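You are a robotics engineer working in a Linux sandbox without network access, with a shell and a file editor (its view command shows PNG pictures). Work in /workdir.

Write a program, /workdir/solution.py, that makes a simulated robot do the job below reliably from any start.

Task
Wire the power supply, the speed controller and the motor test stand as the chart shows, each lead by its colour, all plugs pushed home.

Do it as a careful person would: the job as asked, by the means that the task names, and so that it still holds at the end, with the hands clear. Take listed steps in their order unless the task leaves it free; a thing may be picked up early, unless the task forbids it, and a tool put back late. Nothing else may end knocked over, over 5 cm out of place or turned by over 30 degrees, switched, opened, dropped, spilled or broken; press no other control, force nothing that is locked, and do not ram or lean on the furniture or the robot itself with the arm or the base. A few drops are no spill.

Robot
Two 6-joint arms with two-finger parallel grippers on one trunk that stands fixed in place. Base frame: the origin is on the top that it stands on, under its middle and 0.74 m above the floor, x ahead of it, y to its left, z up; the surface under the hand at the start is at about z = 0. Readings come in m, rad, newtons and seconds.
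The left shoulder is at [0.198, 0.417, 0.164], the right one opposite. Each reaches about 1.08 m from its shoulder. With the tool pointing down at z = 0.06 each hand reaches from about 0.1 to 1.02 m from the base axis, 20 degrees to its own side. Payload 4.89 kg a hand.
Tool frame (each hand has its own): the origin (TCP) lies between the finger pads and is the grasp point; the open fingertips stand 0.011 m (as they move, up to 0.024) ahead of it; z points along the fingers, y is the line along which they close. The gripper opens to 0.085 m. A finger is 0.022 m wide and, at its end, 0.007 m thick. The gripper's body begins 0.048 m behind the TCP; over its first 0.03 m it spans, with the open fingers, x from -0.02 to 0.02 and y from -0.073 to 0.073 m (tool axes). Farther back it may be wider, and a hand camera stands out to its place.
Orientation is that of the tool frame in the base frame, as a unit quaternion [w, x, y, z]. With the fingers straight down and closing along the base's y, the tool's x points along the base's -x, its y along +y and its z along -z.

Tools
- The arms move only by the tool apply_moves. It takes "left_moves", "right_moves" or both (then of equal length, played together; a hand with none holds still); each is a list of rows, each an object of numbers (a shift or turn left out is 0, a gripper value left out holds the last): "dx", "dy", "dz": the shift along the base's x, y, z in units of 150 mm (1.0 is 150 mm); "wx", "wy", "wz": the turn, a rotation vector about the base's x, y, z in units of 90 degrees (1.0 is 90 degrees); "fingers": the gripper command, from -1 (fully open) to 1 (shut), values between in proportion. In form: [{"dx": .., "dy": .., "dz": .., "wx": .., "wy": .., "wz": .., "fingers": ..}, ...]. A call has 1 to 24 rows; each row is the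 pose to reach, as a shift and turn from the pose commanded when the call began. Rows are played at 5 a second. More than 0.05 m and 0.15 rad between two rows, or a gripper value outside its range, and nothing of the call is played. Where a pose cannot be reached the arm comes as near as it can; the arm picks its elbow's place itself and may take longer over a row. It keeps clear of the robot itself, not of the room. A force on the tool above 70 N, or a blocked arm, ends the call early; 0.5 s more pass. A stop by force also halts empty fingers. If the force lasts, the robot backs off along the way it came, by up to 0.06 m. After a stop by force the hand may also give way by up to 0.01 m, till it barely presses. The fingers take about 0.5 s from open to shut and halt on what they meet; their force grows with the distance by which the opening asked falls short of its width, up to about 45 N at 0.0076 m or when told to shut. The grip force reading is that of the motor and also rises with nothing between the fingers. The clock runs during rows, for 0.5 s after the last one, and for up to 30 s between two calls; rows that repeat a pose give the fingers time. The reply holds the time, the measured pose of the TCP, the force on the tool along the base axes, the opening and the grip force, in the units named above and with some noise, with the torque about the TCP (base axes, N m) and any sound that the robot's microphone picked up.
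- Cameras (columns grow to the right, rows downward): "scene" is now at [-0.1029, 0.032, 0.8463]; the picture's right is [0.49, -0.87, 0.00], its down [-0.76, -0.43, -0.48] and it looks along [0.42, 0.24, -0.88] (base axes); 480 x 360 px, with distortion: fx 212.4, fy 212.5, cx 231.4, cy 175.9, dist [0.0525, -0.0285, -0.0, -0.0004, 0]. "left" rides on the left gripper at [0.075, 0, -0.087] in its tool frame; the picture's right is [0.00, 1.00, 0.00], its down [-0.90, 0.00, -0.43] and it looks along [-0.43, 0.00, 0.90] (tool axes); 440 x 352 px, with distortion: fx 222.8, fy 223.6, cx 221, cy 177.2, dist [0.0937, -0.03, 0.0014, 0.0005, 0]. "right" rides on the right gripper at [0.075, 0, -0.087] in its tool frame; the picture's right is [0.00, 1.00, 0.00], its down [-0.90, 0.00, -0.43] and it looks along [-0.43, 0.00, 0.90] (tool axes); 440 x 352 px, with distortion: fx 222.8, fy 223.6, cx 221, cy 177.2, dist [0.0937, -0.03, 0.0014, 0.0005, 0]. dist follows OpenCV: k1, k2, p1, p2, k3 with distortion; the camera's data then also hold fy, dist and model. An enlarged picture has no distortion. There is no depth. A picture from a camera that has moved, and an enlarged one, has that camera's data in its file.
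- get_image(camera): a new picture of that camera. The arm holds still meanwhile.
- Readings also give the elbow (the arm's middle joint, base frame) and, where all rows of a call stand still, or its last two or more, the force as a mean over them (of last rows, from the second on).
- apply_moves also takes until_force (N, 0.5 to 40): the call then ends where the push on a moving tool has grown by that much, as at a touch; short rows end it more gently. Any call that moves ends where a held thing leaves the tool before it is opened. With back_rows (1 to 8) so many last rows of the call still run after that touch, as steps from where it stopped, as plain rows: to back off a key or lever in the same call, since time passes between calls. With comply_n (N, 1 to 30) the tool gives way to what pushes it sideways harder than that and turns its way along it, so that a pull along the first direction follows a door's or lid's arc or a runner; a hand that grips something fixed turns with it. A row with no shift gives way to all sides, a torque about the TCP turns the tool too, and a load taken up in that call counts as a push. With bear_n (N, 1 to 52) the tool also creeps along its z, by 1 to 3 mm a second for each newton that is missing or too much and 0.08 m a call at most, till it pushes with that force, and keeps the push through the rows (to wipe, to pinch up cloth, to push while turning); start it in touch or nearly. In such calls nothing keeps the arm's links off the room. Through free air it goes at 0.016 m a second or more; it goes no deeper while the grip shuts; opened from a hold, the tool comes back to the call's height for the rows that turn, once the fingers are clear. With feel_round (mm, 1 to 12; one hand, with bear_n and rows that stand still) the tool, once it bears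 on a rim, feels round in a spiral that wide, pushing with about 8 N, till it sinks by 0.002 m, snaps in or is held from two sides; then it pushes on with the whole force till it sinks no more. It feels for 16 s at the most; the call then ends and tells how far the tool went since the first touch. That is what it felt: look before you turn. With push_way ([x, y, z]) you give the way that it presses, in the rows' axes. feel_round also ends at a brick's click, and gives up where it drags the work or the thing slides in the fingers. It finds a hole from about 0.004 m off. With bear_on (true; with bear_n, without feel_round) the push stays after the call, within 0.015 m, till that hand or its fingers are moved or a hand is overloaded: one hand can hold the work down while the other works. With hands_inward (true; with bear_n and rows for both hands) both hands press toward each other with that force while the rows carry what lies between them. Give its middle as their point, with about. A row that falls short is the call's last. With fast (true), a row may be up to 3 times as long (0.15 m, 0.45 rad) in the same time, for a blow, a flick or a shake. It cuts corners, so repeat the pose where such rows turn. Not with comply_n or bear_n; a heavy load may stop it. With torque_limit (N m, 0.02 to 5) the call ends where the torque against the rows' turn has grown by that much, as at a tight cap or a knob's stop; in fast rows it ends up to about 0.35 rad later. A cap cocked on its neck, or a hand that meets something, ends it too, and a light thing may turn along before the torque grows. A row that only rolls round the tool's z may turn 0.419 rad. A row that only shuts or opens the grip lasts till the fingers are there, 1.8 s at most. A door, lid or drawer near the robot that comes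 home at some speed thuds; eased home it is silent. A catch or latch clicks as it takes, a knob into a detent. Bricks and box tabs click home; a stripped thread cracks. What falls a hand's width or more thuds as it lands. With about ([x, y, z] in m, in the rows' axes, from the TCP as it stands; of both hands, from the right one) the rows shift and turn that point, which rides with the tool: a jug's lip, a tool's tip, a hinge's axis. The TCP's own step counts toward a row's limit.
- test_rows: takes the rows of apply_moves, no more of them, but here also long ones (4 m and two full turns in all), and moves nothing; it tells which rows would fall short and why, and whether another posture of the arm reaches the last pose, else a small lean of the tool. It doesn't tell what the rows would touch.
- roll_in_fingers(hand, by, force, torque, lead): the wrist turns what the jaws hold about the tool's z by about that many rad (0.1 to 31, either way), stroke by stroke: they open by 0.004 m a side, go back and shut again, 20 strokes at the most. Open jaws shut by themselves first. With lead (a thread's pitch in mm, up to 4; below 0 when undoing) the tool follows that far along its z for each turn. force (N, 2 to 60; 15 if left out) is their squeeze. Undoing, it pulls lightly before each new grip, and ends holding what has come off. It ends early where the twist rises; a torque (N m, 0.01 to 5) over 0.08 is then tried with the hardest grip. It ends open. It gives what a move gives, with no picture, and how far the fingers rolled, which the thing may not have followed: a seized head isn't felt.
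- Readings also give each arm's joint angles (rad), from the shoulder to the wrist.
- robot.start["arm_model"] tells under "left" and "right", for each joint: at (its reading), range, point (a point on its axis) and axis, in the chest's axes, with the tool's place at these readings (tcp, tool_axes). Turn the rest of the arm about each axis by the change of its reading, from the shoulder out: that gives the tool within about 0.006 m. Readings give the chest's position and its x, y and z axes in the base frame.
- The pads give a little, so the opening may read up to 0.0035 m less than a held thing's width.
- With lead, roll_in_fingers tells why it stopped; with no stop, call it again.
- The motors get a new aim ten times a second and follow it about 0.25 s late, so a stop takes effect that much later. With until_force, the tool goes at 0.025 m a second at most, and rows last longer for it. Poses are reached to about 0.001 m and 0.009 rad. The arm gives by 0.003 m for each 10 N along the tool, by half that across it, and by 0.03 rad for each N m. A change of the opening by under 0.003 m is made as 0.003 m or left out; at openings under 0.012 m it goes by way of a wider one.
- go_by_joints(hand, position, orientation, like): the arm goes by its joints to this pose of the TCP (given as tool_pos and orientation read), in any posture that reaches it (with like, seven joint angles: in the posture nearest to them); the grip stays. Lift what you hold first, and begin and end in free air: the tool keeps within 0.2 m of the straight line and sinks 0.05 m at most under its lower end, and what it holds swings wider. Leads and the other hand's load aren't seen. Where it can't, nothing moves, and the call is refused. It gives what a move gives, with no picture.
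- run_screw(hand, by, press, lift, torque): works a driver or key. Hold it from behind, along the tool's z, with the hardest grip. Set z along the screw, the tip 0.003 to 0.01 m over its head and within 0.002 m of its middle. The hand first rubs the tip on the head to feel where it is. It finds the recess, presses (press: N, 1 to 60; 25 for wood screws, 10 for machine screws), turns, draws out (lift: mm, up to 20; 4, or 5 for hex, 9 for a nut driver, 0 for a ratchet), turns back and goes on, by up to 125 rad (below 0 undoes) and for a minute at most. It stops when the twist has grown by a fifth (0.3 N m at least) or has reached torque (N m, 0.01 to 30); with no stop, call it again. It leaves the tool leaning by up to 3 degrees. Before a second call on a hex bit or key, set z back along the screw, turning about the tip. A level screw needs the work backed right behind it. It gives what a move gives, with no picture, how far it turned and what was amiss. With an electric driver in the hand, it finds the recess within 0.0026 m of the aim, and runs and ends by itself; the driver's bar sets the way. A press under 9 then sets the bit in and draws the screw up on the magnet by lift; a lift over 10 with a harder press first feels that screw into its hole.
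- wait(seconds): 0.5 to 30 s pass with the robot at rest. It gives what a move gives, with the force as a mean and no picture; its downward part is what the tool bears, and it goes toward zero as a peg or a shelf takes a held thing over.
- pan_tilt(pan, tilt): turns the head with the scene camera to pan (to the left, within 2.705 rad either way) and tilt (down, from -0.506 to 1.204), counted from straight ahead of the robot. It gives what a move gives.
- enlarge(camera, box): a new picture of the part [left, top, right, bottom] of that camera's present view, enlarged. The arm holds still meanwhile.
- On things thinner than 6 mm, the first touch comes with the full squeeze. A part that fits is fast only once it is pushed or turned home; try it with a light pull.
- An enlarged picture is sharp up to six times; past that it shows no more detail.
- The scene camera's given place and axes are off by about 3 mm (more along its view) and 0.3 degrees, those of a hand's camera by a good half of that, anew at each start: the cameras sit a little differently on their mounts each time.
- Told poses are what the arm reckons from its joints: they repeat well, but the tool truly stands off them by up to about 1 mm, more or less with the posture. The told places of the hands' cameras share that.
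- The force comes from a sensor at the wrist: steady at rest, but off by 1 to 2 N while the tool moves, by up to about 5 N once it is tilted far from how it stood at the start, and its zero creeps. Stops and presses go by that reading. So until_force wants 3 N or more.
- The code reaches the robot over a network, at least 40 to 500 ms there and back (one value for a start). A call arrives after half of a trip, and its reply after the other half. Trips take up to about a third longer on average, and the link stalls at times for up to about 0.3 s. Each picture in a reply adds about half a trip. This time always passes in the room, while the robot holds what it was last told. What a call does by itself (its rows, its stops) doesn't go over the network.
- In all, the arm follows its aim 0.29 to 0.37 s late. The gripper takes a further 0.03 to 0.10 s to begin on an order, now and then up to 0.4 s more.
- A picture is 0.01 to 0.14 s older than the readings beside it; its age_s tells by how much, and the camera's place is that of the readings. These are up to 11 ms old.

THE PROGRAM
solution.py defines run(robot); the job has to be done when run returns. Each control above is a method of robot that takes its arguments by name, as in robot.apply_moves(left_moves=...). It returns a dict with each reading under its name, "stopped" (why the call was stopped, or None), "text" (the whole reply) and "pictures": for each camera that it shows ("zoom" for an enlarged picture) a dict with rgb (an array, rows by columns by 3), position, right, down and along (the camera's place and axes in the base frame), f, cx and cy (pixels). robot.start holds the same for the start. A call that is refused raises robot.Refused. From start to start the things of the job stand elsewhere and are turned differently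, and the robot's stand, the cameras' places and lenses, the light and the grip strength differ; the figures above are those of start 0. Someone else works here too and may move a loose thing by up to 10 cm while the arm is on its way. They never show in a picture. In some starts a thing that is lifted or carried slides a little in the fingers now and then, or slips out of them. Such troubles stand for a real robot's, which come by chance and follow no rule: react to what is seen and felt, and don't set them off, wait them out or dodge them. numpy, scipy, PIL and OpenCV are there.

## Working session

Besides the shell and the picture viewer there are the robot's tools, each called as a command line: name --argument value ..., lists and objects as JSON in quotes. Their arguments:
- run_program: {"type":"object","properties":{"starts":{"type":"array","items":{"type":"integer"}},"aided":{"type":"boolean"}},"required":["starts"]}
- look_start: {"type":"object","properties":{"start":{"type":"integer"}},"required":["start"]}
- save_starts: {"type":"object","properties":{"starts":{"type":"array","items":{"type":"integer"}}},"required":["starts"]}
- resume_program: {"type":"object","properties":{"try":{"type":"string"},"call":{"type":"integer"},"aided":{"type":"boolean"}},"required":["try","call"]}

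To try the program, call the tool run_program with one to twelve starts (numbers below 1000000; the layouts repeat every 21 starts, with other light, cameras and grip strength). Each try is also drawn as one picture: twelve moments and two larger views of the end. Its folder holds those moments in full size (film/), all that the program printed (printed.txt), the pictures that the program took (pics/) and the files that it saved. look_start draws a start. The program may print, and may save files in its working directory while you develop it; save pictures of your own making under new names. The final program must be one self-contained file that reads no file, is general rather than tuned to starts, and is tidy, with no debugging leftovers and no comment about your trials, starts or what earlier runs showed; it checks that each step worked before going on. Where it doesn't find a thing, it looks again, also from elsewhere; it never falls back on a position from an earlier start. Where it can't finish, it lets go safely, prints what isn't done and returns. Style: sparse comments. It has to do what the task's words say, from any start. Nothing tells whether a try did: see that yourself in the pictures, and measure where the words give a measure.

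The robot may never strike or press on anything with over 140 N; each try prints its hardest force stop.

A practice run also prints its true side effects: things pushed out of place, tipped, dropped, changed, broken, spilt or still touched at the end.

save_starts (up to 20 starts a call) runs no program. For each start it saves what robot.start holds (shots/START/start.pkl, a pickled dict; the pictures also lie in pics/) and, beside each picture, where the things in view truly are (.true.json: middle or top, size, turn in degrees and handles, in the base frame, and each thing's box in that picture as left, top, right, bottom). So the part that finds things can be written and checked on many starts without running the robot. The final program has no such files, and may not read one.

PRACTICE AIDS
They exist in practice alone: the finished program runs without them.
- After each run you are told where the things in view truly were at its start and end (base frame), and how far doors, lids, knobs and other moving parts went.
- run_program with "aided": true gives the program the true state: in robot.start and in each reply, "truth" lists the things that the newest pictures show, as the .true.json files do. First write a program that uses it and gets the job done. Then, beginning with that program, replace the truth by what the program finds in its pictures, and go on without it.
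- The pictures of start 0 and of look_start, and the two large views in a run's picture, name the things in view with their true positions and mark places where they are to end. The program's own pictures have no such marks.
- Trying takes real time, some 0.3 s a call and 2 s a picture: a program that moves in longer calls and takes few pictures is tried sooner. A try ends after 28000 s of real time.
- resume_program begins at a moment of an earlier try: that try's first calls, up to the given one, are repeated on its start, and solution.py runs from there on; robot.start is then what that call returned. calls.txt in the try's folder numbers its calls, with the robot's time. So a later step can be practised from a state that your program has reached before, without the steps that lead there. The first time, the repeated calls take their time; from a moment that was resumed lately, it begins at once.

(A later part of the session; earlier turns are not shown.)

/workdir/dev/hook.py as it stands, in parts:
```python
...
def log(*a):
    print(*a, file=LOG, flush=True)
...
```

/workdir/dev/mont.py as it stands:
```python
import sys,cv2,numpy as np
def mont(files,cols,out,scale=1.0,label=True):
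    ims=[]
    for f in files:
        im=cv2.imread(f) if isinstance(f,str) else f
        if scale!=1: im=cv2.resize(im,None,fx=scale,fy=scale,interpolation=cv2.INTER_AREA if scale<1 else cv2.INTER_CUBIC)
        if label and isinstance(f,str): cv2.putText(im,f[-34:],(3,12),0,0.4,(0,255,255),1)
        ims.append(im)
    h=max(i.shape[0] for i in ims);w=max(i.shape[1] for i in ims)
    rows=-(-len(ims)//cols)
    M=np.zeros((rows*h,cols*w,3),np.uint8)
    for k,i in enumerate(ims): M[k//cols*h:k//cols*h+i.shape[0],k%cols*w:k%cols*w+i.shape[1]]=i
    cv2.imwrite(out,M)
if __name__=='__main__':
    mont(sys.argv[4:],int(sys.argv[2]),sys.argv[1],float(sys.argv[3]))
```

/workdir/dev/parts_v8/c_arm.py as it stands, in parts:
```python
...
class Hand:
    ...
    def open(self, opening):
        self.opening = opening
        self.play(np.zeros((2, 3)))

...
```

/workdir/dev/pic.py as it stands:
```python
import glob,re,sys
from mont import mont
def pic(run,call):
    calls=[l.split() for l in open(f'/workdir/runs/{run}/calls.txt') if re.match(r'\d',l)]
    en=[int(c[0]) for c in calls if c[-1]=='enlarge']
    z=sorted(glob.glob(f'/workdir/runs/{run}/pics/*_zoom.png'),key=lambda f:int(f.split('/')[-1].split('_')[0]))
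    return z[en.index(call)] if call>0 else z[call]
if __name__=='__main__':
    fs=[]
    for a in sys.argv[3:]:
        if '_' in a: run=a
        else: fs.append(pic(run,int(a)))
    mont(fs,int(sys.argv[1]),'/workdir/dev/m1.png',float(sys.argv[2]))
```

View /workdir/dev/m1.png

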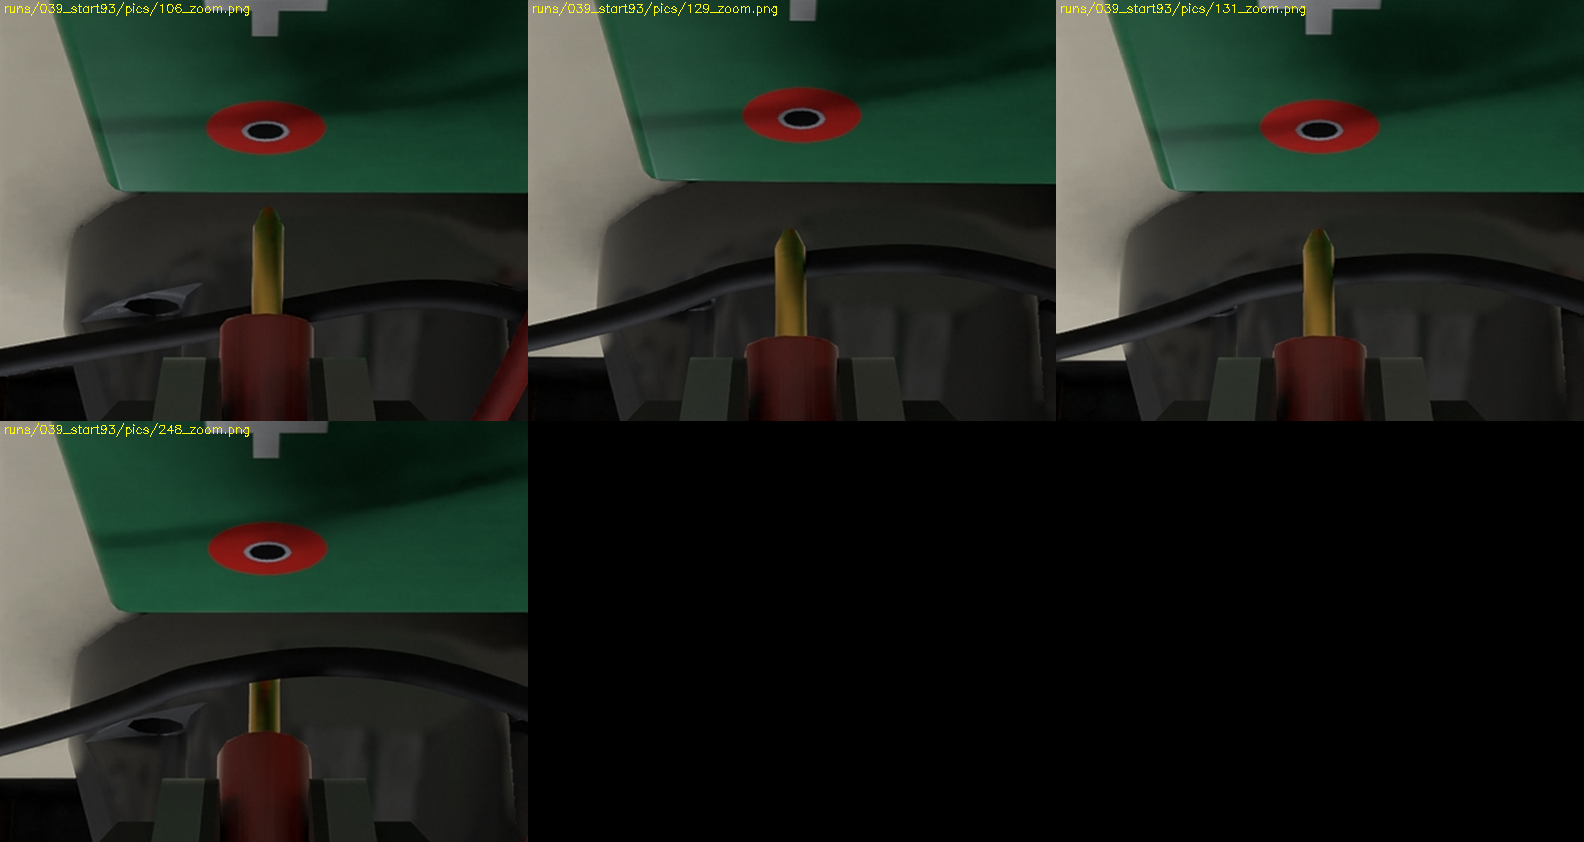

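```bash
cd /workdir; cat > dev/stat1.py <<'E'
import glob,re,sys,collections
import numpy as np
held=[];cnt=collections.Counter();bad=collections.defaultdict(list)
for d in sorted(sum((glob.glob('/workdir/runs/%s_*'%p) for p in sys.argv[1:]),[])):
    L=open(d+'/log.txt').read().split('\n'); st=None; last=''
    for i,l in enumerate(L):
        if l.startswith('STATE'): st=eval(l[l.index('{'):].replace('np.float64','').replace('np.int64',''))
        if 'sight<seat' in l or 'sight<enter' in l: last=l.split()[0]
        m=re.match(r'\s+held \[(.*?)\] (\S+) ring \[(.*?)\] (\S+)',l)
        if m: held.append((float(m[2]),np.array(m[1].split(),float),d.split('/')[-1],last))
        m=re.match(r'\s+tip \[.*\] (True|False)',l)
        if m:
            p=[x for x in L[:i] if 'push<seat' in x][-1]; y=float(re.search(r'p\[(.*?)\]',p)[1].split()[1])
            k=int(np.abs(np.array(st['sockets'])[:,1]-y).argmin())
            sp=[c for c,(a,b) in st['wiring'].items() if a<k<b and a in st['seated'] and b in st['seated']]
            ok=m[1]=='True' or next(x for x in L[i:] if 'shoved' in x).endswith('True')
            second=any(k in e and (sum(e)-k) in st['seated'] for e in st['wiring'].values())
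            key=(k,bool(sp),second); cnt[key]+=1
            if not ok: bad[key].append((d.split('/')[-1],last))
for k in sorted(cnt): print(k,cnt[k],bad.get(k,''))
held.sort(key=lambda h:h[0])
print(len(held))
for h in held[:14]:print(h)
print('big')
for h in held:
    if abs(h[1][0])>4.5 or abs(h[1][2])>8:print(h)
E
python3 dev/stat1.py 031 032 033 039
```

```text
(0, False, False) 12 
(0, False, True) 31 [('033_start80', '78'), ('033_start80', '196')]
(1, False, False) 4 [('033_start67', '32'), ('033_start67', '55')]
(1, False, True) 2 
(1, True, False) 10 
(1, True, True) 33 [('031_start44', '104'), ('033_start80', '499'), ('033_start80', '524'), ('033_start80', '569'), ('033_start80', '591'), ('033_start80', '669')]
(2, False, False) 30 [('039_start91', '38')]
(2, False, True) 11 
(2, True, False) 5 [('039_start93', '82'), ('039_start93', '104')]
(2, True, True) 1 
(3, False, False) 31 
(3, False, True) 11 
(4, False, False) 23 [('031_start45', '429')]
(4, False, True) 22 
(5, False, False) 9 [('031_start42', '179')]
(5, False, True) 33 
(6, False, False) 2 
(6, True, False) 41 [('031_start44', '587'), ('031_start44', '808'), ('039_start87', '209')]
(6, True, True) 6 [('031_start44', '314'), ('031_start44', '348'), ('031_start44', '663'), ('031_start44', '750'), ('031_start44', '993'), ('031_start44', '1075')]
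(7, False, False) 34 [('031_start42', '138')]
(7, False, True) 9 [('031_start50', '118')]
(7, True, False) 3 
(7, True, True) 2 
(8, False, True) 1 
(8, True, False) 20 
(8, True, True) 20 
(9, False, False) 5 
(9, False, True) 40 
517
(0.57, array([-12.5,   0.3,  -2. ,  -1.9]), '033_start80', '52')
(0.66, array([-12.1,  -1.1, -15.7,   2.3]), '039_start93', '208')
(0.68, array([-0.9, -0.2, 20.8,  0. ]), '031_start44', '750')
(0.71, array([-10.6,  -0.3, -24.3,   0.4]), '031_start50', '118')
(0.72, array([-12.2,  -4.2, -11.7,   0.4]), '033_start80', '73')
(0.72, array([-0.1,  0.2, -2. ,  1.5]), '039_start93', '362')
(0.73, array([6.2, 1.9, 7.6, 6.5]), '031_start42', '445')
(0.73, array([ 5.2,  0.4, 21.3, -0.4]), '031_start44', '314')
(0.73, array([ 1.4, -0.1, -6.1,  0.4]), '031_start44', '663')
(0.73, array([-1.6, -0.6, 16.2, -0.4]), '031_start44', '804')
(0.73, array([ 2.4, -0.8,  7.1,  0. ]), '032_start76', '173')
(0.74, array([ 0.2, -0.7,  3.5,  3. ]), '031_start42', '361')
(0.74, array([-0.7, -0.7,  1.5,  0. ]), '031_start44', '808')
(0.74, array([-12.1,  -4.3,  -7.1,   2.7]), '033_start80', '78')
big
(0.57, array([-12.5,   0.3,  -2. ,  -1.9]), '033_start80', '52')
(0.66, array([-12.1,  -1.1, -15.7,   2.3]), '039_start93', '208')
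(0.68, array([-0.9, -0.2, 20.8,  0. ]), '031_start44', '750')
(0.71, array([-10.6,  -0.3, -24.3,   0.4]), '031_start50', '118')
(0.72, array([-12.2,  -4.2, -11.7,   0.4]), '033_start80', '73')
(0.73, array([6.2, 1.9, 7.6, 6.5]), '031_start42', '445')
(0.73, array([ 5.2,  0.4, 21.3, -0.4]), '031_start44', '314')
(0.73, array([-1.6, -0.6, 16.2, -0.4]), '031_start44', '804')
(0.74, array([-12.1,  -4.3,  -7.1,   2.7]), '033_start80', '78')
(0.74, array([4.6, 1. , 1. , 2.7]), '039_start87', '256')
(0.75, array([-0.1, -0.4,  9.1,  0.4]), '031_start44', '746')
(0.75, array([ 2.5,  0.1, 12.2, -1.1]), '031_start55', '105')
(0.77, array([-0.2, -0.3, 13.2, -1.1]), '031_start44', '587')
(0.77, array([-1.5, -0.2,  8.6,  0.4]), '033_start67', '30')
(0.77, array([-0.6, -0.5, 14.7, -0.4]), '039_start87', '113')
(0.77, array([-1.5, -0.3, 11.1,  0.8]), '039_start91', '282')
(0.78, array([ 0.5, -0.5, 10.1,  1.1]), '031_start53', '114')
(0.78, array([-1.3, -0.3,  9.1,  0. ]), '033_start67', '32')
(0.79, array([ 0. , -0.6, 13.7,  1.1]), '031_start44', '104')
(0.79, array([-0.5,  0.1, 14.7,  0.4]), '031_start60', '345')
(0.79, array([4.6, 1.6, 1. , 5.3]), '032_start65', '196')
(0.79, array([-2.7, -0.5,  9.1,  0.4]), '033_start79', '141')
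(0.8, array([-0.8, -0.3,  9.1,  0.4]), '031_start44', '628')
(0.8, array([ 1.4, -0.3, 11.1, -0.4]), '031_start45', '291')
(0.8, array([5.7, 0.2, 2. , 1.1]), '031_start62', '244')
(0.8, array([-1.8, -0.5, 11.7, -0.8]), '033_start73', '207')
(0.8, array([-0.4, -0.5, 14.7,  0.8]), '039_start87', '117')
(0.8, array([ 0.1, -0.8, 11.7,  1.1]), '039_start99', '222')
(0.81, array([ -0.8,  -0.3, -24.8,  -1.1]), '031_start44', '1075')
(0.81, array([-4.2,  0.1, 13.2, -0.4]), '031_start50', '390')
(0.81, array([-1.1, -0.6, 12.2,  0. ]), '031_start53', '219')
(0.81, array([6.3, 0.2, 0.5, 1.9]), '032_start69', '206')
(0.81, array([ 5. ,  0.5, -3. ,  0.8]), '033_start68', '117')
(0.81, array([-4.7, -0.4, 10.1, -0.4]), '033_start74', '174')
(0.81, array([ 4.8, -0.1, -1. ,  0.8]), '033_start77', '223')
(0.81, array([ 0.3, -0.2,  8.6,  0. ]), '033_start81', '231')
(0.81, array([-2.2, -0. , 15.7,  0.8]), '033_start82', '51')
(0.81, array([-2.4, -0.3, 16.7,  0.8]), '033_start82', '55')
(0.81, array([-1.4,  0.2, 10.1,  0.8]), '039_start85', '313')
(0.81, array([7.2, 2.4, 1. , 6.8]), '039_start90', '183')
(0.81, array([ 0.2, -0.1, 11.1,  0.8]), '039_start93', '52')
(0.81, array([-2.3, -0.4, 12.2, -0.4]), '039_start99', '177')
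(0.82, array([-2.4, -0.4,  8.1,  0.8]), '032_start72', '233')
(0.82, array([-4.6, -0.4,  9.6, -0.8]), '033_start74', '178')
(0.82, array([-1.2, -0.1,  9.6,  0.8]), '033_start80', '495')
(0.82, array([ 3.1, -0.5, 23.3,  0. ]), '033_start80', '566')
(0.82, array([ 3. , -0.2, 23.3,  0. ]), '033_start80', '569')
(0.82, array([-0.3, -0.4, 11.7,  0. ]), '039_start91', '335')
(0.82, array([-0.4, -0.4, 10.1, -0.8]), '039_start93', '265')
(0.83, array([-0.8, -0. ,  9.1, -0.4]), '031_start60', '188')
(0.83, array([-1.5, -0.4, 13.7,  0.4]), '031_start62', '157')
(0.83, array([5.8, 2.8, 1. , 8.4]), '031_start62', '310')
(0.83, array([-1.7, -0.2, 10.6, -0.8]), '032_start65', '248')
(0.83, array([-1.8, -0.5,  9.6,  0. ]), '033_start78', '175')
(0.83, array([  3. ,  -0.3, -18.2,  -1.1]), '033_start80', '196')
(0.83, array([-1.2, -0. ,  9.6,  0.8]), '033_start80', '493')
(0.83, array([-0.9, -0.7,  9.1,  0. ]), '039_start90', '240')
(0.84, array([-0.2,  0. , 11.7,  0.4]), '031_start44', '53')
(0.84, array([  1.5,  -0.4, -20.8,   0.4]), '031_start62', '366')
(0.84, array([  1.5,  -0.3, -20.3,   0. ]), '031_start62', '371')
(0.84, array([-0.5, -0.7, 12.7,  0.4]), '033_start77', '330')
(0.84, array([-0.4, -0.3, 15.2, -0.8]), '033_start78', '53')
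(0.84, array([-2. , -0.4, 12.7,  0.4]), '039_start86', '217')
(0.84, array([-1.1, -0.4, 15.2,  0.4]), '039_start90', '289')
(0.84, array([ 0.2, -0.6, 17.2, -0.4]), '039_start99', '51')
(0.85, array([0.7, 0. , 8.6, 0.4]), '032_start65', '54')
(0.85, array([ 5.3, -2. , -0.5, -4.2]), '032_start71', '56')
(0.85, array([-2.3, -0.3, 12.7,  0. ]), '033_start67', '166')
(0.85, array([ 5.4, -0.2, -2.5,  0.4]), '033_start82', '238')
(0.85, array([ 0.8, -0.4, 13.7,  0. ]), '039_start88', '160')
(0.85, array([-1.2, -0.4, 15.7,  0. ]), '039_start90', '293')
(0.86, array([ 5.1,  0. , -3.5,  0.4]), '031_start44', '462')
(0.86, array([-1.6, -0.4, 11.7, -0.4]), '031_start45', '97')
(0.86, array([-1.9, -0.6, 13.7,  0. ]), '031_start53', '53')
(0.86, array([-1. , -0.3, 12.2, -0.4]), '031_start62', '52')
(0.86, array([ 1.7,  0.2, -9.6,  0.8]), '032_start65', '292')
(0.86, array([ 0.3, -0.3,  8.1,  0. ]), '032_start69', '147')
(0.86, array([2.4, 0.2, 8.1, 0.8]), '033_start77', '154')
(0.86, array([-1.6, -0.2, 16.7,  0. ]), '033_start79', '52')
(0.86, array([6.4, 0.7, 0.5, 3.4]), '033_start81', '298')
(0.86, array([ 1.1, -0.2, 12.7,  2.3]), '039_start101', '229')
(0.86, array([-0.8, -0.2, 14.2, -0.4]), '039_start84', '113')
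(0.86, array([ 0. , -0.3, 14.2,  0. ]), '039_start89', '269')
(0.87, array([ 0. ,  0.2, 11.7,  0. ]), '031_start50', '109')
(0.87, array([ 1.9, -0.1, -9.1,  0.8]), '032_start65', '297')
(0.87, array([4.6, 1.9, 0. , 5.3]), '032_start66', '298')
(0.87, array([-0.2, -0.3, 13.2,  0.4]), '032_start69', '311')
(0.87, array([ 1. , -0.3, 12.7,  0.4]), '033_start68', '292')
(0.87, array([-1.9, -0.5, 13.7,  0.8]), '033_start73', '158')
(0.87, array([-1. , -0. , 10.1, -0.8]), '033_start80', '499')
(0.87, array([ 0. , -0.2, 12.2,  0. ]), '039_start91', '161')
(0.87, array([4.8, 1.1, 0.5, 4.2]), '039_start99', '293')
(0.88, array([-5.2, -0.2, 14.7, -0.4]), '031_start42', '300')
(0.88, array([-0.1,  0.1, 15.2,  0.4]), '031_start50', '184')
(0.88, array([-0.8, -0.6, 15.2, -0.4]), '031_start53', '167')
(0.88, array([-1.4, -0.7, 11.7,  0. ]), '032_start63', '332')
(0.88, array([ 1.2, -0.3,  9.1,  0. ]), '032_start64', '53')
(0.88, array([-1.6,  0. , 14.7,  1.1]), '032_start65', '351')
(0.88, array([4.9, 2.1, 0.5, 6.8]), '033_start79', '227')
(0.88, array([-1.3, -0.1, 10.1,  0.4]), '039_start86', '54')
(0.88, array([ 4.6,  0.6, -0.5,  1.1]), '039_start89', '115')
(0.88, array([-0.7, -0. ,  9.6, -0.8]), '039_start92', '267')
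(0.89, array([-2.1,  0.1, 13.7, -0.4]), '031_start42', '53')
(0.89, array([-1.8, -0.3, 12.2,  0.4]), '031_start55', '51')
(0.89, array([-0.2, -0.2, 16.7, -0.4]), '031_start62', '104')
(0.89, array([ 3.4, -0.4, 10.6,  0. ]), '032_start64', '106')
(0.89, array([-1.7, -0.3, 13.7, -0.4]), '032_start69', '54')
(0.89, array([ 0.1, -0.3, 14.7, -0.4]), '032_start71', '114')
(0.89, array([ 4.8, -0.5, -5.1, -0.4]), '032_start72', '174')
(0.89, array([ 4.8, -0.5, -5.1, -0.8]), '032_start72', '178')
(0.89, array([-0.4, -0.1, 17.2,  0. ]), '033_start67', '119')
(0.89, array([  2. ,  -0.5, -17.2,   0.8]), '033_start67', '383')
(0.89, array([  1.6,  -0.3, -14.7,   1.5]), '033_start67', '387')
(0.89, array([ 1.9, -0.3, 11.7,  0.4]), '033_start70', '111')
(0.89, array([ 0.2, -0.1, 10.1,  0.4]), '033_start79', '101')
(0.89, array([ 1.7, -0.1, 10.1, -0.4]), '033_start80', '663')
(0.89, array([ 1.6, -0.3, 10.1, -0.4]), '033_start80', '665')
(0.89, array([ 1.8, -0.4,  9.6,  0. ]), '033_start80', '669')
(0.89, array([ 3.3, -0.6, 11.1, -0.8]), '039_start101', '120')
(0.89, array([-1.2, -0.2, 16.2, -1.5]), '039_start84', '53')
(0.89, array([-0.8, -0.3, 14.7,  0. ]), '039_start89', '53')
```

```bash
cd /workdir/dev; python3 pic.py 4 .75 033_start80 52 73 78 031_start50 118 039_start93 362 039_start87 209 039_start91 $(grep "sight<seat" ../runs/039_start91/log.txt | head -6 | awk '{print $1}')
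```

```text
(no output)
```

View /workdir/dev/m1.png

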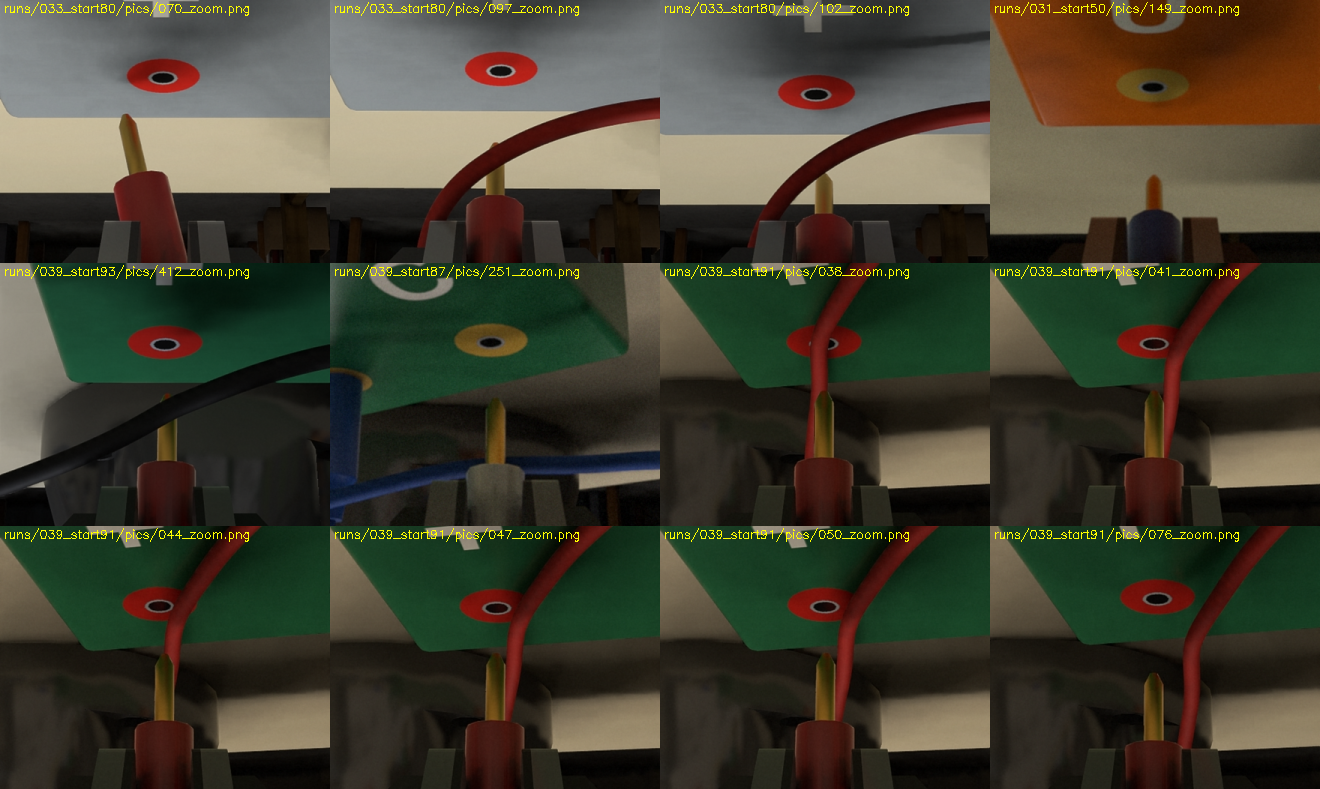

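```bash
cd /workdir; L(){ awk -v a=$2 -v b=$3 '{if($1+0>0&&$0!~/^ {6}/) f=($1>=a&&$1<=b)} f' runs/$1/log.txt | grep -v "^STATE" | cut -c1-165; }; L 039_start91 20 126
```

```text
 20 survey<wire_next enlarge 1s 
      black [0.3068 0.2816] 282 1.49 [1.65]
      black [0.3218 0.6361] 97 1.45 [0.21]
      red [ 0.3768 -0.2018] 272 1.64 [0.0]
      blue [0.3917 0.3861] 94 1.48 [0.01]
      blue [0.4191 0.0199] 275 1.42 [0.04]
      white [0.3309 0.2063] 278 1.63 [0.24]
      white [0.283  0.5679] 102 1.28 []
      yellow [0.3048 0.1188] 95 1.6 [0.16]
      yellow [ 0.3397 -0.2493] 275 1.58 [0.6]
CHOSE red (0.0, array([ 0.3768, -0.2018]), 0)
 21 take<wire_next mv21 11s t34.8 p[ 0.3746 -0.1423  0.1355] 271/45 j6 2.39 F[-0.2 -1.8  2.4] T[0.42 0.02 0.04] w0.0852 g0  
 22 look_close<take enlarge 1s 
      close [ 0.3765 -0.2012  0.006 ] 270.0 1.8 off [-0.0003  0.0006] (0.08, array([270.,  45.]))
 23 close_on<take mv3 3s t36.3 p[ 0.377  -0.1724  0.0598] 270/45 j6 2.41 F[-0.9 -1.6  1.7] T[ 0.32 -0.08  0.11] w0.0237 g0  
 24 close_on<take mv5 3s t38.0 p[ 0.3771 -0.1716  0.025 ] 270/45 j6 2.41 F[-1.3 -1.9  3.4] T[ 0.37 -0.02  0.1 ] w0.0237 g0  
 25 close_on<take mv5 8s t40.7 p[ 0.3771 -0.1714  0.0252] 270/45 j6 2.41 F[-1.1 -1.5  2.3] T[ 0.36 -0.08  0.13] w0.0120 g35  
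LANDING 0.65 controller + [0.3552 0.1441 0.006 ] -50.75534654039207 -29.999999999999996
 26 first_end<wire_next mv12 89s t56.0 p[ 0.3769 -0.1717  0.3602] 270/45 j6 2.41 F[-0.6 -1.8  1. ] T[ 0.28 -0.05  0.06] w0.0120 g35  
 27 first_end<wire_next mv15 18s t59.7 p[0.3751 0.0024 0.358 ] 297/-30 j6 2.83 F[ 1.  -0.7 -0.5] T[0.07 0.08 0.08] w0.0120 g35  
 28 first_end<wire_next mv16 20s t63.6 p[0.4057 0.2854 0.2386] 338/-30 j6 2.91 F[ 0.7 -0.7 -0.6] T[0.07 0.07 0.01] w0.0120 g35  
 29 first_end<wire_next mv15 20s t67.3 p[0.2436 0.337  0.0941] 350/-45 j6 2.97 F[ 0.4 -1.6  0.2] T[ 0.1  -0.02 -0.07] w0.0120 g34  
 30 sight<seat enlarge 1s 
      held [ 0.6 -0.1  0.5  0. ] 0.88 ring [0.1 0.5 1.5] 0.6
SWEEP controller + [-1.      0.0002  0.    ] [-0.054  0.     0.   ]
 31 sweep<seat mv21 60s t77.2 p[0.2436 0.3367 0.094 ] 350/-45 j6 2.98 F[-0.2 -1.3  0.6] T[ 0.05 -0.14 -0.07] w0.0120 g34  
 32 sight<seat enlarge 1s 
      held [ 1.  -0.5 -0.5  1.1] 0.87 ring [0.  0.3 1.3] 0.68
SWEEP controller + [-0.0002 -1.      0.    ] [-0.    -0.044  0.   ]
 33 sweep<seat mv21 43s t86.3 p[0.2442 0.3358 0.0949] 350/-45 j6 2.97 F[ 0.1 -1.3 -0.4] T[ 0.08 -0.01 -0.09] w0.0120 g34  
 34 sight<seat enlarge 1s 
      held [ 0.8 -0.1 -0.5  0. ] 0.88 ring [0.  0.  1.5] 0.68
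SWEEP controller + [ 1.     -0.0002 -0.    ] [ 0.054 -0.     0.   ]
 35 sweep<seat mv22 46s t96.2 p[0.2444 0.3372 0.094 ] 350/-45 j6 2.98 F[ 0.5 -1.  -0.2] T[ 0.07  0.01 -0.04] w0.0120 g35  
 36 sight<seat enlarge 1s 
      held [ 1.1 -0.  -1.5  0.4] 0.87 ring [0.1 0.5 1.5] 0.67
SWEEP controller + [0.0002 1.     0.    ] [0.    0.054 0.   ]
 37 sweep<seat mv21 45s t106.0 p[0.2433 0.3368 0.0938] 350/-45 j6 2.98 F[ 0.2 -1.7  0.1] T[ 0.11 -0.04 -0.11] w0.0120 g35  
 38 sight<seat enlarge 1s 
      held [ 1.  -0.  -1.   0.4] 0.87 ring [0.1 0.8 1.2] 0.66
 39 enter<seat mv4 7s t108.4 p[0.2443 0.3369 0.0858] 350/-45 j6 2.97 F[ 0.1 -1.7  0. ] T[ 0.1  -0.05 -0.1 ] w0.0120 g34  
 40 enter<seat mv5 9s t110.0 p[0.2437 0.3372 0.0788] 350/-45 j6 2.97 F[-1.6 -0.6  0.4] T[ 0.11  0.01 -0.09] w0.0120 g34  
      tip [-0.1 -0.4 -3.8] depth 0.0
 41 push<seat mv5 8s t111.7 p[0.244  0.3374 0.0709] 350/-45 j6 2.97 F[-1.3 -1.9 12. ] T[ 0.18  0.29 -0.1 ] w0.0120 g35  
 42 push<seat mv5 7s t113.4 p[0.2447 0.3374 0.0684] 350/-46 j6 2.97 F[-2.8 -1.1 22.8] T[ 0.11  0.47 -0.05] w0.0120 g36  
 43 push<seat mv5 6s t115.1 p[0.2448 0.3372 0.0662] 350/-46 j6 2.97 F[-1.5  0.2 25.7] T[ 0.04  0.38 -0.05] w0.0120 g36  
 44 push<seat mv5 10s t116.9 p[0.245  0.3368 0.0633] 350/-46 j6 2.97 F[-1.9  0.  32.7] T[ 0.08  0.59 -0.11] w0.0120 g35  
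      tip [  0.3  -0.9 -18.9] False
 45 shove<seat mv2 14s t119.0 p[0.245  0.3368 0.0638] 350/-46 j6 2.97 F[ 0.5 -1.6  0.2] T[ 0.09  0.   -0.08] w0.0175 g0  
 46 shove<seat mv3 7s t120.3 p[0.2438 0.3365 0.07  ] 350/-45 j6 2.97 F[-0.1 -1.1  0.2] T[ 0.04 -0.07 -0.07] w0.0175 g0  
 47 shove<seat mv10 6s t123.0 p[0.2338 0.3394 0.0898] 350/-20 j6 2.84 F[ 0.3 -1.1 -0.7] T[ 0.15  0.05 -0.04] w0.0175 g0  
 48 shove<seat mv5 11s t124.7 p[0.2337 0.3393 0.0898] 350/-20 j6 2.84 F[-0.4 -1.7  0. ] T[ 0.15  0.01 -0.05] w0.0072 g41  
 49 push<shove mv5 13s t126.3 p[0.2348 0.339  0.0893] 350/-20 j6 2.84 F[-5.2 -1.6 29.3] T[ 0.11  0.38 -0.02] w0.0072 g40  
 50 push<shove mv5 14s t128.0 p[0.2348 0.3391 0.0893] 350/-20 j6 2.83 F[-5.5 -5.  32. ] T[0.04 0.43 0.01] w0.0072 g41  
 51 push<shove mv5 10s t129.7 p[0.2349 0.3391 0.0892] 350/-21 j6 2.83 F[-6.7 -5.2 39.1] T[0.04 0.53 0.01] w0.0075 g40  
 52 push<shove mv5 11s t131.4 p[0.2351 0.339  0.0888] 350/-21 j6 2.83 F[-8.4 -5.2 45.6] T[0.03 0.59 0.02] w0.0075 g41  
      shoved 2.9 False
 53 leave<seat mv2 7s t133.1 p[0.235  0.3389 0.0889] 350/-21 j6 2.83 F[ 0.3 -0.8 -0.2] T[ 0.09  0.02 -0.03] w0.0241 g0  
 54 leave<seat mv6 10s t137.6 p[0.2652 0.3345 0.159 ] 350/-20 j6 2.87 F[ 0.  -0.6 -0.4] T[ 0.05  0.02 -0.02] w0.0244 g0  
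 55 unplug<seat mv5 3s t139.3 p[0.2932 0.3284 0.1151] 350/-45 j6 2.99 F[-0.1 -1.4 -0.1] T[ 0.09 -0.05 -0.08] w0.0244 g0  
 56 unplug<seat mv9 8s t141.8 p[0.244  0.3362 0.0652] 350/-45 j6 2.98 F[ 0.5 -1.6 -0.1] T[ 0.14  0.03 -0.09] w0.0241 g0  
 57 unplug<seat mv5 8s t143.8 p[0.2441 0.3363 0.0652] 350/-45 j6 2.98 F[ 0.6 -1.1  0.3] T[ 0.1   0.02 -0.07] w0.0116 g36  
 58 unplug<seat mv10 12s t146.5 p[0.2434 0.3375 0.0958] 350/-45 j6 2.97 F[ 0.2 -1.4 -0.8] T[ 0.11  0.04 -0.09] w0.0116 g36  
 59 sight<seat enlarge 1s 
      held [-3.2 -0.4  0.5 -0.4] 0.88 ring [0.  0.  1.1] 0.71
SWEEP controller + [-1.      0.0002  0.    ] [-0.054  0.     0.   ]
 60 sweep<seat mv21 40s t156.3 p[0.2447 0.3361 0.0945] 350/-45 j6 2.98 F[ 0.3 -1.4 -0.6] T[ 0.08  0.04 -0.06] w0.0116 g36  
 61 sight<seat enlarge 1s 
      held [-3.2 -0.1  0.5 -0.8] 0.88 ring [0.  0.  1.4] 0.71
 62 enter<seat mv5 8s t158.7 p[0.2436 0.336  0.0818] 350/-45 j6 2.97 F[ 0.2 -1.4  0. ] T[ 0.08 -0.03 -0.07] w0.0116 g36  
 63 enter<seat mv5 7s t160.4 p[0.244  0.3364 0.0738] 350/-45 j6 2.97 F[ 0.2 -0.9  3.1] T[ 0.18  0.02 -0.16] w0.0116 g36  
      tip [ 0.1  0.2 -4.7] depth 0.0
 64 push<seat mv5 7s t162.1 p[0.2445 0.3366 0.0656] 350/-45 j6 2.97 F[ 2.   0.1 10.3] T[ 0.13  0.14 -0.06] w0.0116 g36  
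 65 push<seat mv5 9s t163.7 p[0.2446 0.3366 0.0637] 350/-45 j6 2.97 F[-0.4  0.  23.5] T[ 0.13  0.32 -0.11] w0.0116 g37  
 66 push<seat mv5 10s t165.4 p[0.2451 0.3364 0.063 ] 350/-46 j6 2.97 F[-0.8  0.1 27.9] T[ 0.07  0.42 -0.1 ] w0.0116 g36  
 67 push<seat mv5 12s t167.1 p[0.2451 0.3364 0.0626] 350/-46 j6 2.97 F[-2.   0.5 34.6] T[ 0.03  0.4  -0.09] w0.0116 g37  
 68 push<seat mv5 12s t168.8 p[0.245  0.3366 0.0625] 350/-46 j6 2.97 F[-2.5  0.2 38.8] T[ 0.06  0.53 -0.11] w0.0116 g37  
      tip [  0.3   0.3 -15.7] False
 69 shove<seat mv2 13s t170.9 p[0.2451 0.3367 0.0638] 350/-46 j6 2.96 F[-0.3 -1.6  3.8] T[ 0.01 -0.1  -0.06] w0.0175 g0  
 70 shove<seat mv3 7s t172.2 p[0.2436 0.3368 0.0675] 350/-45 j6 2.98 F[ 0.1 -1.  -0.3] T[ 0.06  0.   -0.05] w0.0175 g0  
 71 shove<seat mv10 8s t174.8 p[0.233  0.3384 0.0895] 350/-20 j6 2.84 F[ 0.8 -0.8 -0.4] T[ 0.09  0.11 -0.02] w0.0175 g0  
 72 shove<seat mv5 10s t177.1 p[0.2328 0.3383 0.0895] 350/-20 j6 2.84 F[ 0.5 -1.4 -0.6] T[ 0.12  0.08 -0.04] w0.0072 g33  
 73 push<shove mv5 11s t178.8 p[0.2336 0.3384 0.0869] 350/-21 j6 2.84 F[-7.1 -0.4 27.5] T[-0.03  0.37  0.04] w0.0072 g34  heard: snap
 74 push<shove mv5 11s t180.5 p[0.2338 0.3384 0.0866] 350/-21 j6 2.84 F[-6.2 -0.1 33.9] T[0.04 0.39 0.02] w0.0072 g34  
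      shoved 0.5 True
 75 leave<seat mv2 7s t182.2 p[0.2338 0.3384 0.0866] 350/-21 j6 2.84 F[ 0.1 -0.6  0.1] T[ 0.05 -0.02 -0.01] w0.0241 g0  
 76 leave<seat mv6 8s t186.7 p[0.2645 0.3326 0.1614] 350/-20 j6 2.87 F[ 0.6 -0.5  0.3] T[0.04 0.05 0.  ] w0.0241 g0  
 77 take<second_end mv16 9s t190.7 p[0.3434 0.1985 0.1352] 269/45 j6 1.14 F[-1.6 -1.7  1.4] T[ 0.28 -0.12  0.17] w0.0848 g0  
 78 look_close<take enlarge 1s 
      close [0.323  0.1934 0.006 ] 302.0 1.65 off [-0.0322  0.0493] (2.9, array([122.,   0.]))
 79 take<second_end mv22 11s t196.1 p[0.3316 0.1789 0.1355] 122/-0 j6 -0.67 F[ 0.2 -0.5  0.1] T[0.06 0.04 0.  ] w0.0848 g0  
 80 look_close<take enlarge 1s 
      close [0.3222 0.1933 0.006 ] 302.0 1.79 off [-0.0008 -0.0001] (2.9, array([122.,   0.]))
 81 close_on<take mv3 4s t197.7 p[0.3155 0.2048 0.0605] 121/0 j6 -0.73 F[ 0.2 -1.   0. ] T[0.15 0.03 0.01] w0.0241 g0  
 82 close_on<take mv5 7s t199.4 p[0.3181 0.2066 0.0338] 122/0 j6 -0.72 F[ 0.8 10.6 24.6] T[ 0.44 -0.3   0.12] w0.0260 g5  
 83 close_on<take mv5 32s t202.1 p[0.3174 0.2041 0.035 ] 122/0 j6 -0.72 F[-1.   3.1 29.1] T[ 0.13  0.01 -0.01] w0.0000 g31  
 84 close_on<take mv2 13s t204.2 p[0.3174 0.2044 0.0358] 122/0 j6 -0.72 F[ 0.2 -0.7  1.1] T[ 0.04  0.01 -0.02] w0.0241 g0  
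SETBACK the fingers do not hold the red lead alone
 85 leave<let_go mv2 4s t205.3 p[0.3174 0.2044 0.0358] 122/0 j6 -0.72 F[-0.1 -1.   1.4] T[ 0.09 -0.02 -0.01] w0.0241 g0  
 86 leave<let_go mv6 14s t209.8 p[0.3146 0.2042 0.1154] 122/0 j6 -0.73 F[ 0.1 -0.3 -0.5] T[ 0.03  0.01 -0.01] w0.0241 g0  
 87 look_from<survey mv11 10s t212.7 p[ 0.4073 -0.0802  0.3065] 180/5 j6 0.71 F[0.5 0.  0.1] T[-0.01  0.08  0.01] w0.0852 g0  
 88 survey<wire_next enlarge 2s 
 89 look_from<survey mv11 10s t216.1 p[0.4076 0.2395 0.3065] 180/5 j6 0.12 F[ 0.4 -0.6  0.2] T[ 0.08  0.03 -0.01] w0.0852 g0  
 90 survey<wire_next enlarge 2s 
 91 look_from<survey mv11 13s t219.7 p[0.4075 0.5608 0.3072] 180/5 j6 -0.70 F[ 0.7 -0.8  0.4] T[0.09 0.06 0.  ] w0.0852 g0  
 92 survey<wire_next enlarge 2s 
      black [0.3224 0.6371] 95 1.49 [0.3]
      black [0.306  0.2819] 281 1.47 [1.57]
      red [0.3236 0.1912] 302 1.72 [3.0]
      blue [0.3917 0.3875] 94 1.48 [0.02]
      blue [0.419  0.0191] 275 1.43 [0.03]
      white [0.3329 0.206 ] 278 1.65 [0.57]
      white [0.2831 0.57  ] 97 1.28 []
      yellow [ 0.3396 -0.2491] 275 1.57 [0.6]
      yellow [0.3048 0.1188] 95 1.57 [0.16]
CHOSE red (3.0, array([0.3236, 0.1912]), 180)
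 93 take<second_end mv13 16s t223.9 p[0.3378 0.1674 0.1352] 122/0 j6 -0.65 F[ 0.  -0.6  0.7] T[0.07 0.01 0.01] w0.0852 g0  
 94 look_close<take enlarge 2s 
      close [0.3224 0.1911 0.006 ] 300.0 1.8 off [-0.0012 -0.0001] (3.0, array([120.,   0.]))
 95 close_on<take mv3 4s t225.5 p[0.3207 0.1939 0.0608] 120/-0 j6 -0.73 F[ 0.5 -0.3  0.1] T[0.04 0.06 0.01] w0.0237 g0  
 96 close_on<take mv5 15s t227.8 p[0.3202 0.1932 0.0294] 120/0 j6 -0.73 F[-6.1 -2.3 17.1] T[0.2  0.18 0.03] w0.0224 g25  
 97 close_on<take mv5 21s t230.3 p[0.323  0.1934 0.0348] 120/-0 j6 -0.73 F[ 0.9 -0.1 22.6] T[0.12 0.06 0.01] w0.0000 g25  
 98 close_on<take mv2 14s t232.5 p[0.3233 0.193  0.0357] 120/-0 j6 -0.73 F[ 0.2 -0.4  1.1] T[ 0.01  0.   -0.01] w0.0241 g0  
SETBACK the fingers do not hold the red lead alone
 99 leave<let_go mv2 3s t233.6 p[0.3234 0.193  0.0357] 120/-0 j6 -0.73 F[ 0.1 -0.4  0.8] T[ 0.01 -0.02  0.  ] w0.0241 g0  
100 leave<let_go mv6 13s t238.0 p[0.3204 0.1937 0.1155] 120/0 j6 -0.73 F[ 0.2 -0.2 -0.2] T[ 0.03  0.03 -0.01] w0.0241 g0  
101 look_from<survey mv11 7s t240.9 p[ 0.4076 -0.0804  0.3064] 180/5 j6 0.72 F[ 1.  -0.1 -0.2] T[0.   0.16 0.  ] w0.0852 g0  
102 survey<wire_next enlarge 1s 
103 look_from<survey mv11 7s t244.3 p[0.4077 0.2402 0.307 ] 180/5 j6 0.12 F[ 0.5 -0.5  0.2] T[ 0.05  0.06 -0.01] w0.0852 g0  
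104 survey<wire_next enlarge 1s 
105 look_from<survey mv10 9s t247.6 p[0.407  0.56   0.3069] 180/5 j6 -0.71 F[-0.1 -0.5 -0.3] T[ 0.05 -0.03  0.  ] w0.0852 g0  
106 survey<wire_next enlarge 1s 
      black [0.3036 0.2806] 278 1.49 [1.56]
      black [0.3224 0.6391] 95 1.45 [0.3]
      red [0.3239 0.1887] 300 1.71 [4.2]
      blue [0.392  0.3865] 94 1.48 [0.01]
      blue [0.4193 0.0168] 275 1.46 [0.17]
      white [0.3359 0.2034] 280 1.64 [0.47]
      white [0.2857 0.5688] 91 1.26 []
      yellow [ 0.3399 -0.2493] 275 1.56 [0.6]
      yellow [0.3044 0.1158] 95 1.52 [0.21]
CHOSE red (4.2, array([0.3239, 0.1887]), 180)
107 take<second_end mv13 10s t251.9 p[0.3371 0.1651 0.1357] 120/0 j6 -0.67 F[0.6 0.  0. ] T[-0.01  0.07  0.  ] w0.0852 g0  
108 look_close<take enlarge 1s 
      close [0.3226 0.1888 0.006 ] 300.0 1.8 off [-0.0013  0.0001] (3.75, array([120.,   0.]))
109 close_on<take mv4 3s t253.7 p[0.3111 0.2081 0.0606] 120/0 j6 -0.76 F[ 0.4 -0.7  0.3] T[0.12 0.06 0.01] w0.0175 g0  
110 close_on<take mv5 6s t255.3 p[0.3115 0.2105 0.029 ] 120/-0 j6 -0.78 F[-0.4  0.1  1.7] T[ 0.04 -0.02  0.01] w0.0175 g0 stopped in row 5 (left hand): the force on 
SETBACK the arm was held up
111 leave<let_go mv2 7s t256.6 p[0.3113 0.2101 0.029 ] 120/-0 j6 -0.78 F[ 0.1 -0.1 -0.1] T[ 0.    0.02 -0.02] w0.0237 g0  stops so far: 1, the hardest at 70 N
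112 leave<let_go mv6 11s t261.1 p[0.3113 0.2102 0.119 ] 120/-0 j6 -0.78 F[ 0.8  0.1 -0.2] T[-0.02  0.11 -0.02] w0.0237 g0  stops so far: 1, the hardest at 70 N
113 look_from<survey mv11 6s t264.0 p[ 0.407  -0.0805  0.3068] 180/5 j6 0.72 F[ 0.6 -0.3 -0.2] T[ 0.05  0.09 -0.02] w0.0852 g0  stops so far: 1, the hardest at 70 N
114 survey<wire_next enlarge 1s 
115 look_from<survey mv11 6s t267.4 p[0.4076 0.2405 0.3067] 180/5 j6 0.12 F[ 0.4 -0.1  0.5] T[-0.01  0.03  0.  ] w0.0852 g0  stops so far: 1, the hardest at 70 N
116 survey<wire_next enlarge 1s 
117 look_from<survey mv10 7s t270.7 p[0.4072 0.5597 0.3067] 180/5 j6 -0.71 F[-0.3  0.  -0.5] T[-0.01 -0.07  0.  ] w0.0852 g0  stops so far: 1, the hardest at 70 N
118 survey<wire_next enlarge 1s 
      black [0.3029 0.2809] 278 1.5 []
      black [0.3224 0.6384] 95 1.48 [0.31]
      red [0.3236 0.1886] 301 1.71 [2.89]
      blue [0.3917 0.3861] 94 1.47 [0.0]
      blue [0.4184 0.0205] 274 1.4 [0.02]
      white [0.3402 0.205 ] 283 1.62 [0.5]
      white [0.285  0.5688] 92 1.24 []
      yellow [ 0.3401 -0.2501] 275 1.57 [0.6]
      yellow [0.3048 0.1185] 94 1.53 [0.15]
CHOSE red (2.89, array([0.3236, 0.1886]), 180)
119 unplug<wire_next mv13 11s t275.1 p[0.3481 0.439  0.2074] 269/-21 j6 1.29 F[ 0.2  0.4 -0.3] T[-0.04  0.01  0.03] w0.0241 g0  stops so far: 1, the hardest at 70 N
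120 unplug<wire_next mv12 6s t278.2 p[0.2939 0.3278 0.1165] 350/-45 j6 3.00 F[ 0.3 -1.4  0.4] T[ 0.09 -0.03 -0.07] w0.0241 g0  stops so far: 1, the hardest at 70 N
121 unplug<wire_next mv9 6s t280.7 p[0.2439 0.3372 0.0652] 350/-45 j6 2.97 F[ 0.6 -1.   0.6] T[ 0.06 -0.04 -0.03] w0.0241 g0  stops so far: 1, the hardest at 70 N
122 unplug<wire_next mv5 9s t282.6 p[0.2439 0.337  0.0652] 350/-45 j6 2.97 F[ 0.4 -1.   0.6] T[ 0.05 -0.01 -0.01] w0.0116 g41  stops so far: 1, the hardest at 70 N
123 unplug<wire_next mv10 14s t285.2 p[0.2438 0.3374 0.0958] 350/-45 j6 2.97 F[ 0.  -1.2 -0.4] T[ 0.08 -0.02 -0.08] w0.0116 g41  heard: pop stops so far: 1, the hard
LANDING 1.08 controller + [0.3852 0.1677 0.006 ] -42.18743121567533 -14.999999999999998
124 first_end<wire_next mv11 74s t298.8 p[0.365  0.3368 0.3596] 350/-45 j6 2.99 F[ 0.3 -1.1  0.1] T[ 0.05 -0.06 -0.06] w0.0116 g41  stops so far: 1, the hardest at 7
125 first_end<wire_next mv16 26s t302.7 p[0.4155 0.0093 0.3637] 309/-15 j6 2.90 F[ 0.6  0.5 -0.5] T[-0.07  0.08  0.05] w0.0116 g40  stops so far: 1, the hardest at 7
126 first_end<wire_next mv16 33s t306.6 p[0.4375 0.2923 0.2434] 344/-15 j6 2.90 F[ 0.  -0.3 -0.2] T[ 0.05 -0.02  0.  ] w0.0116 g41  stops so far: 1, the hardest at 7
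```

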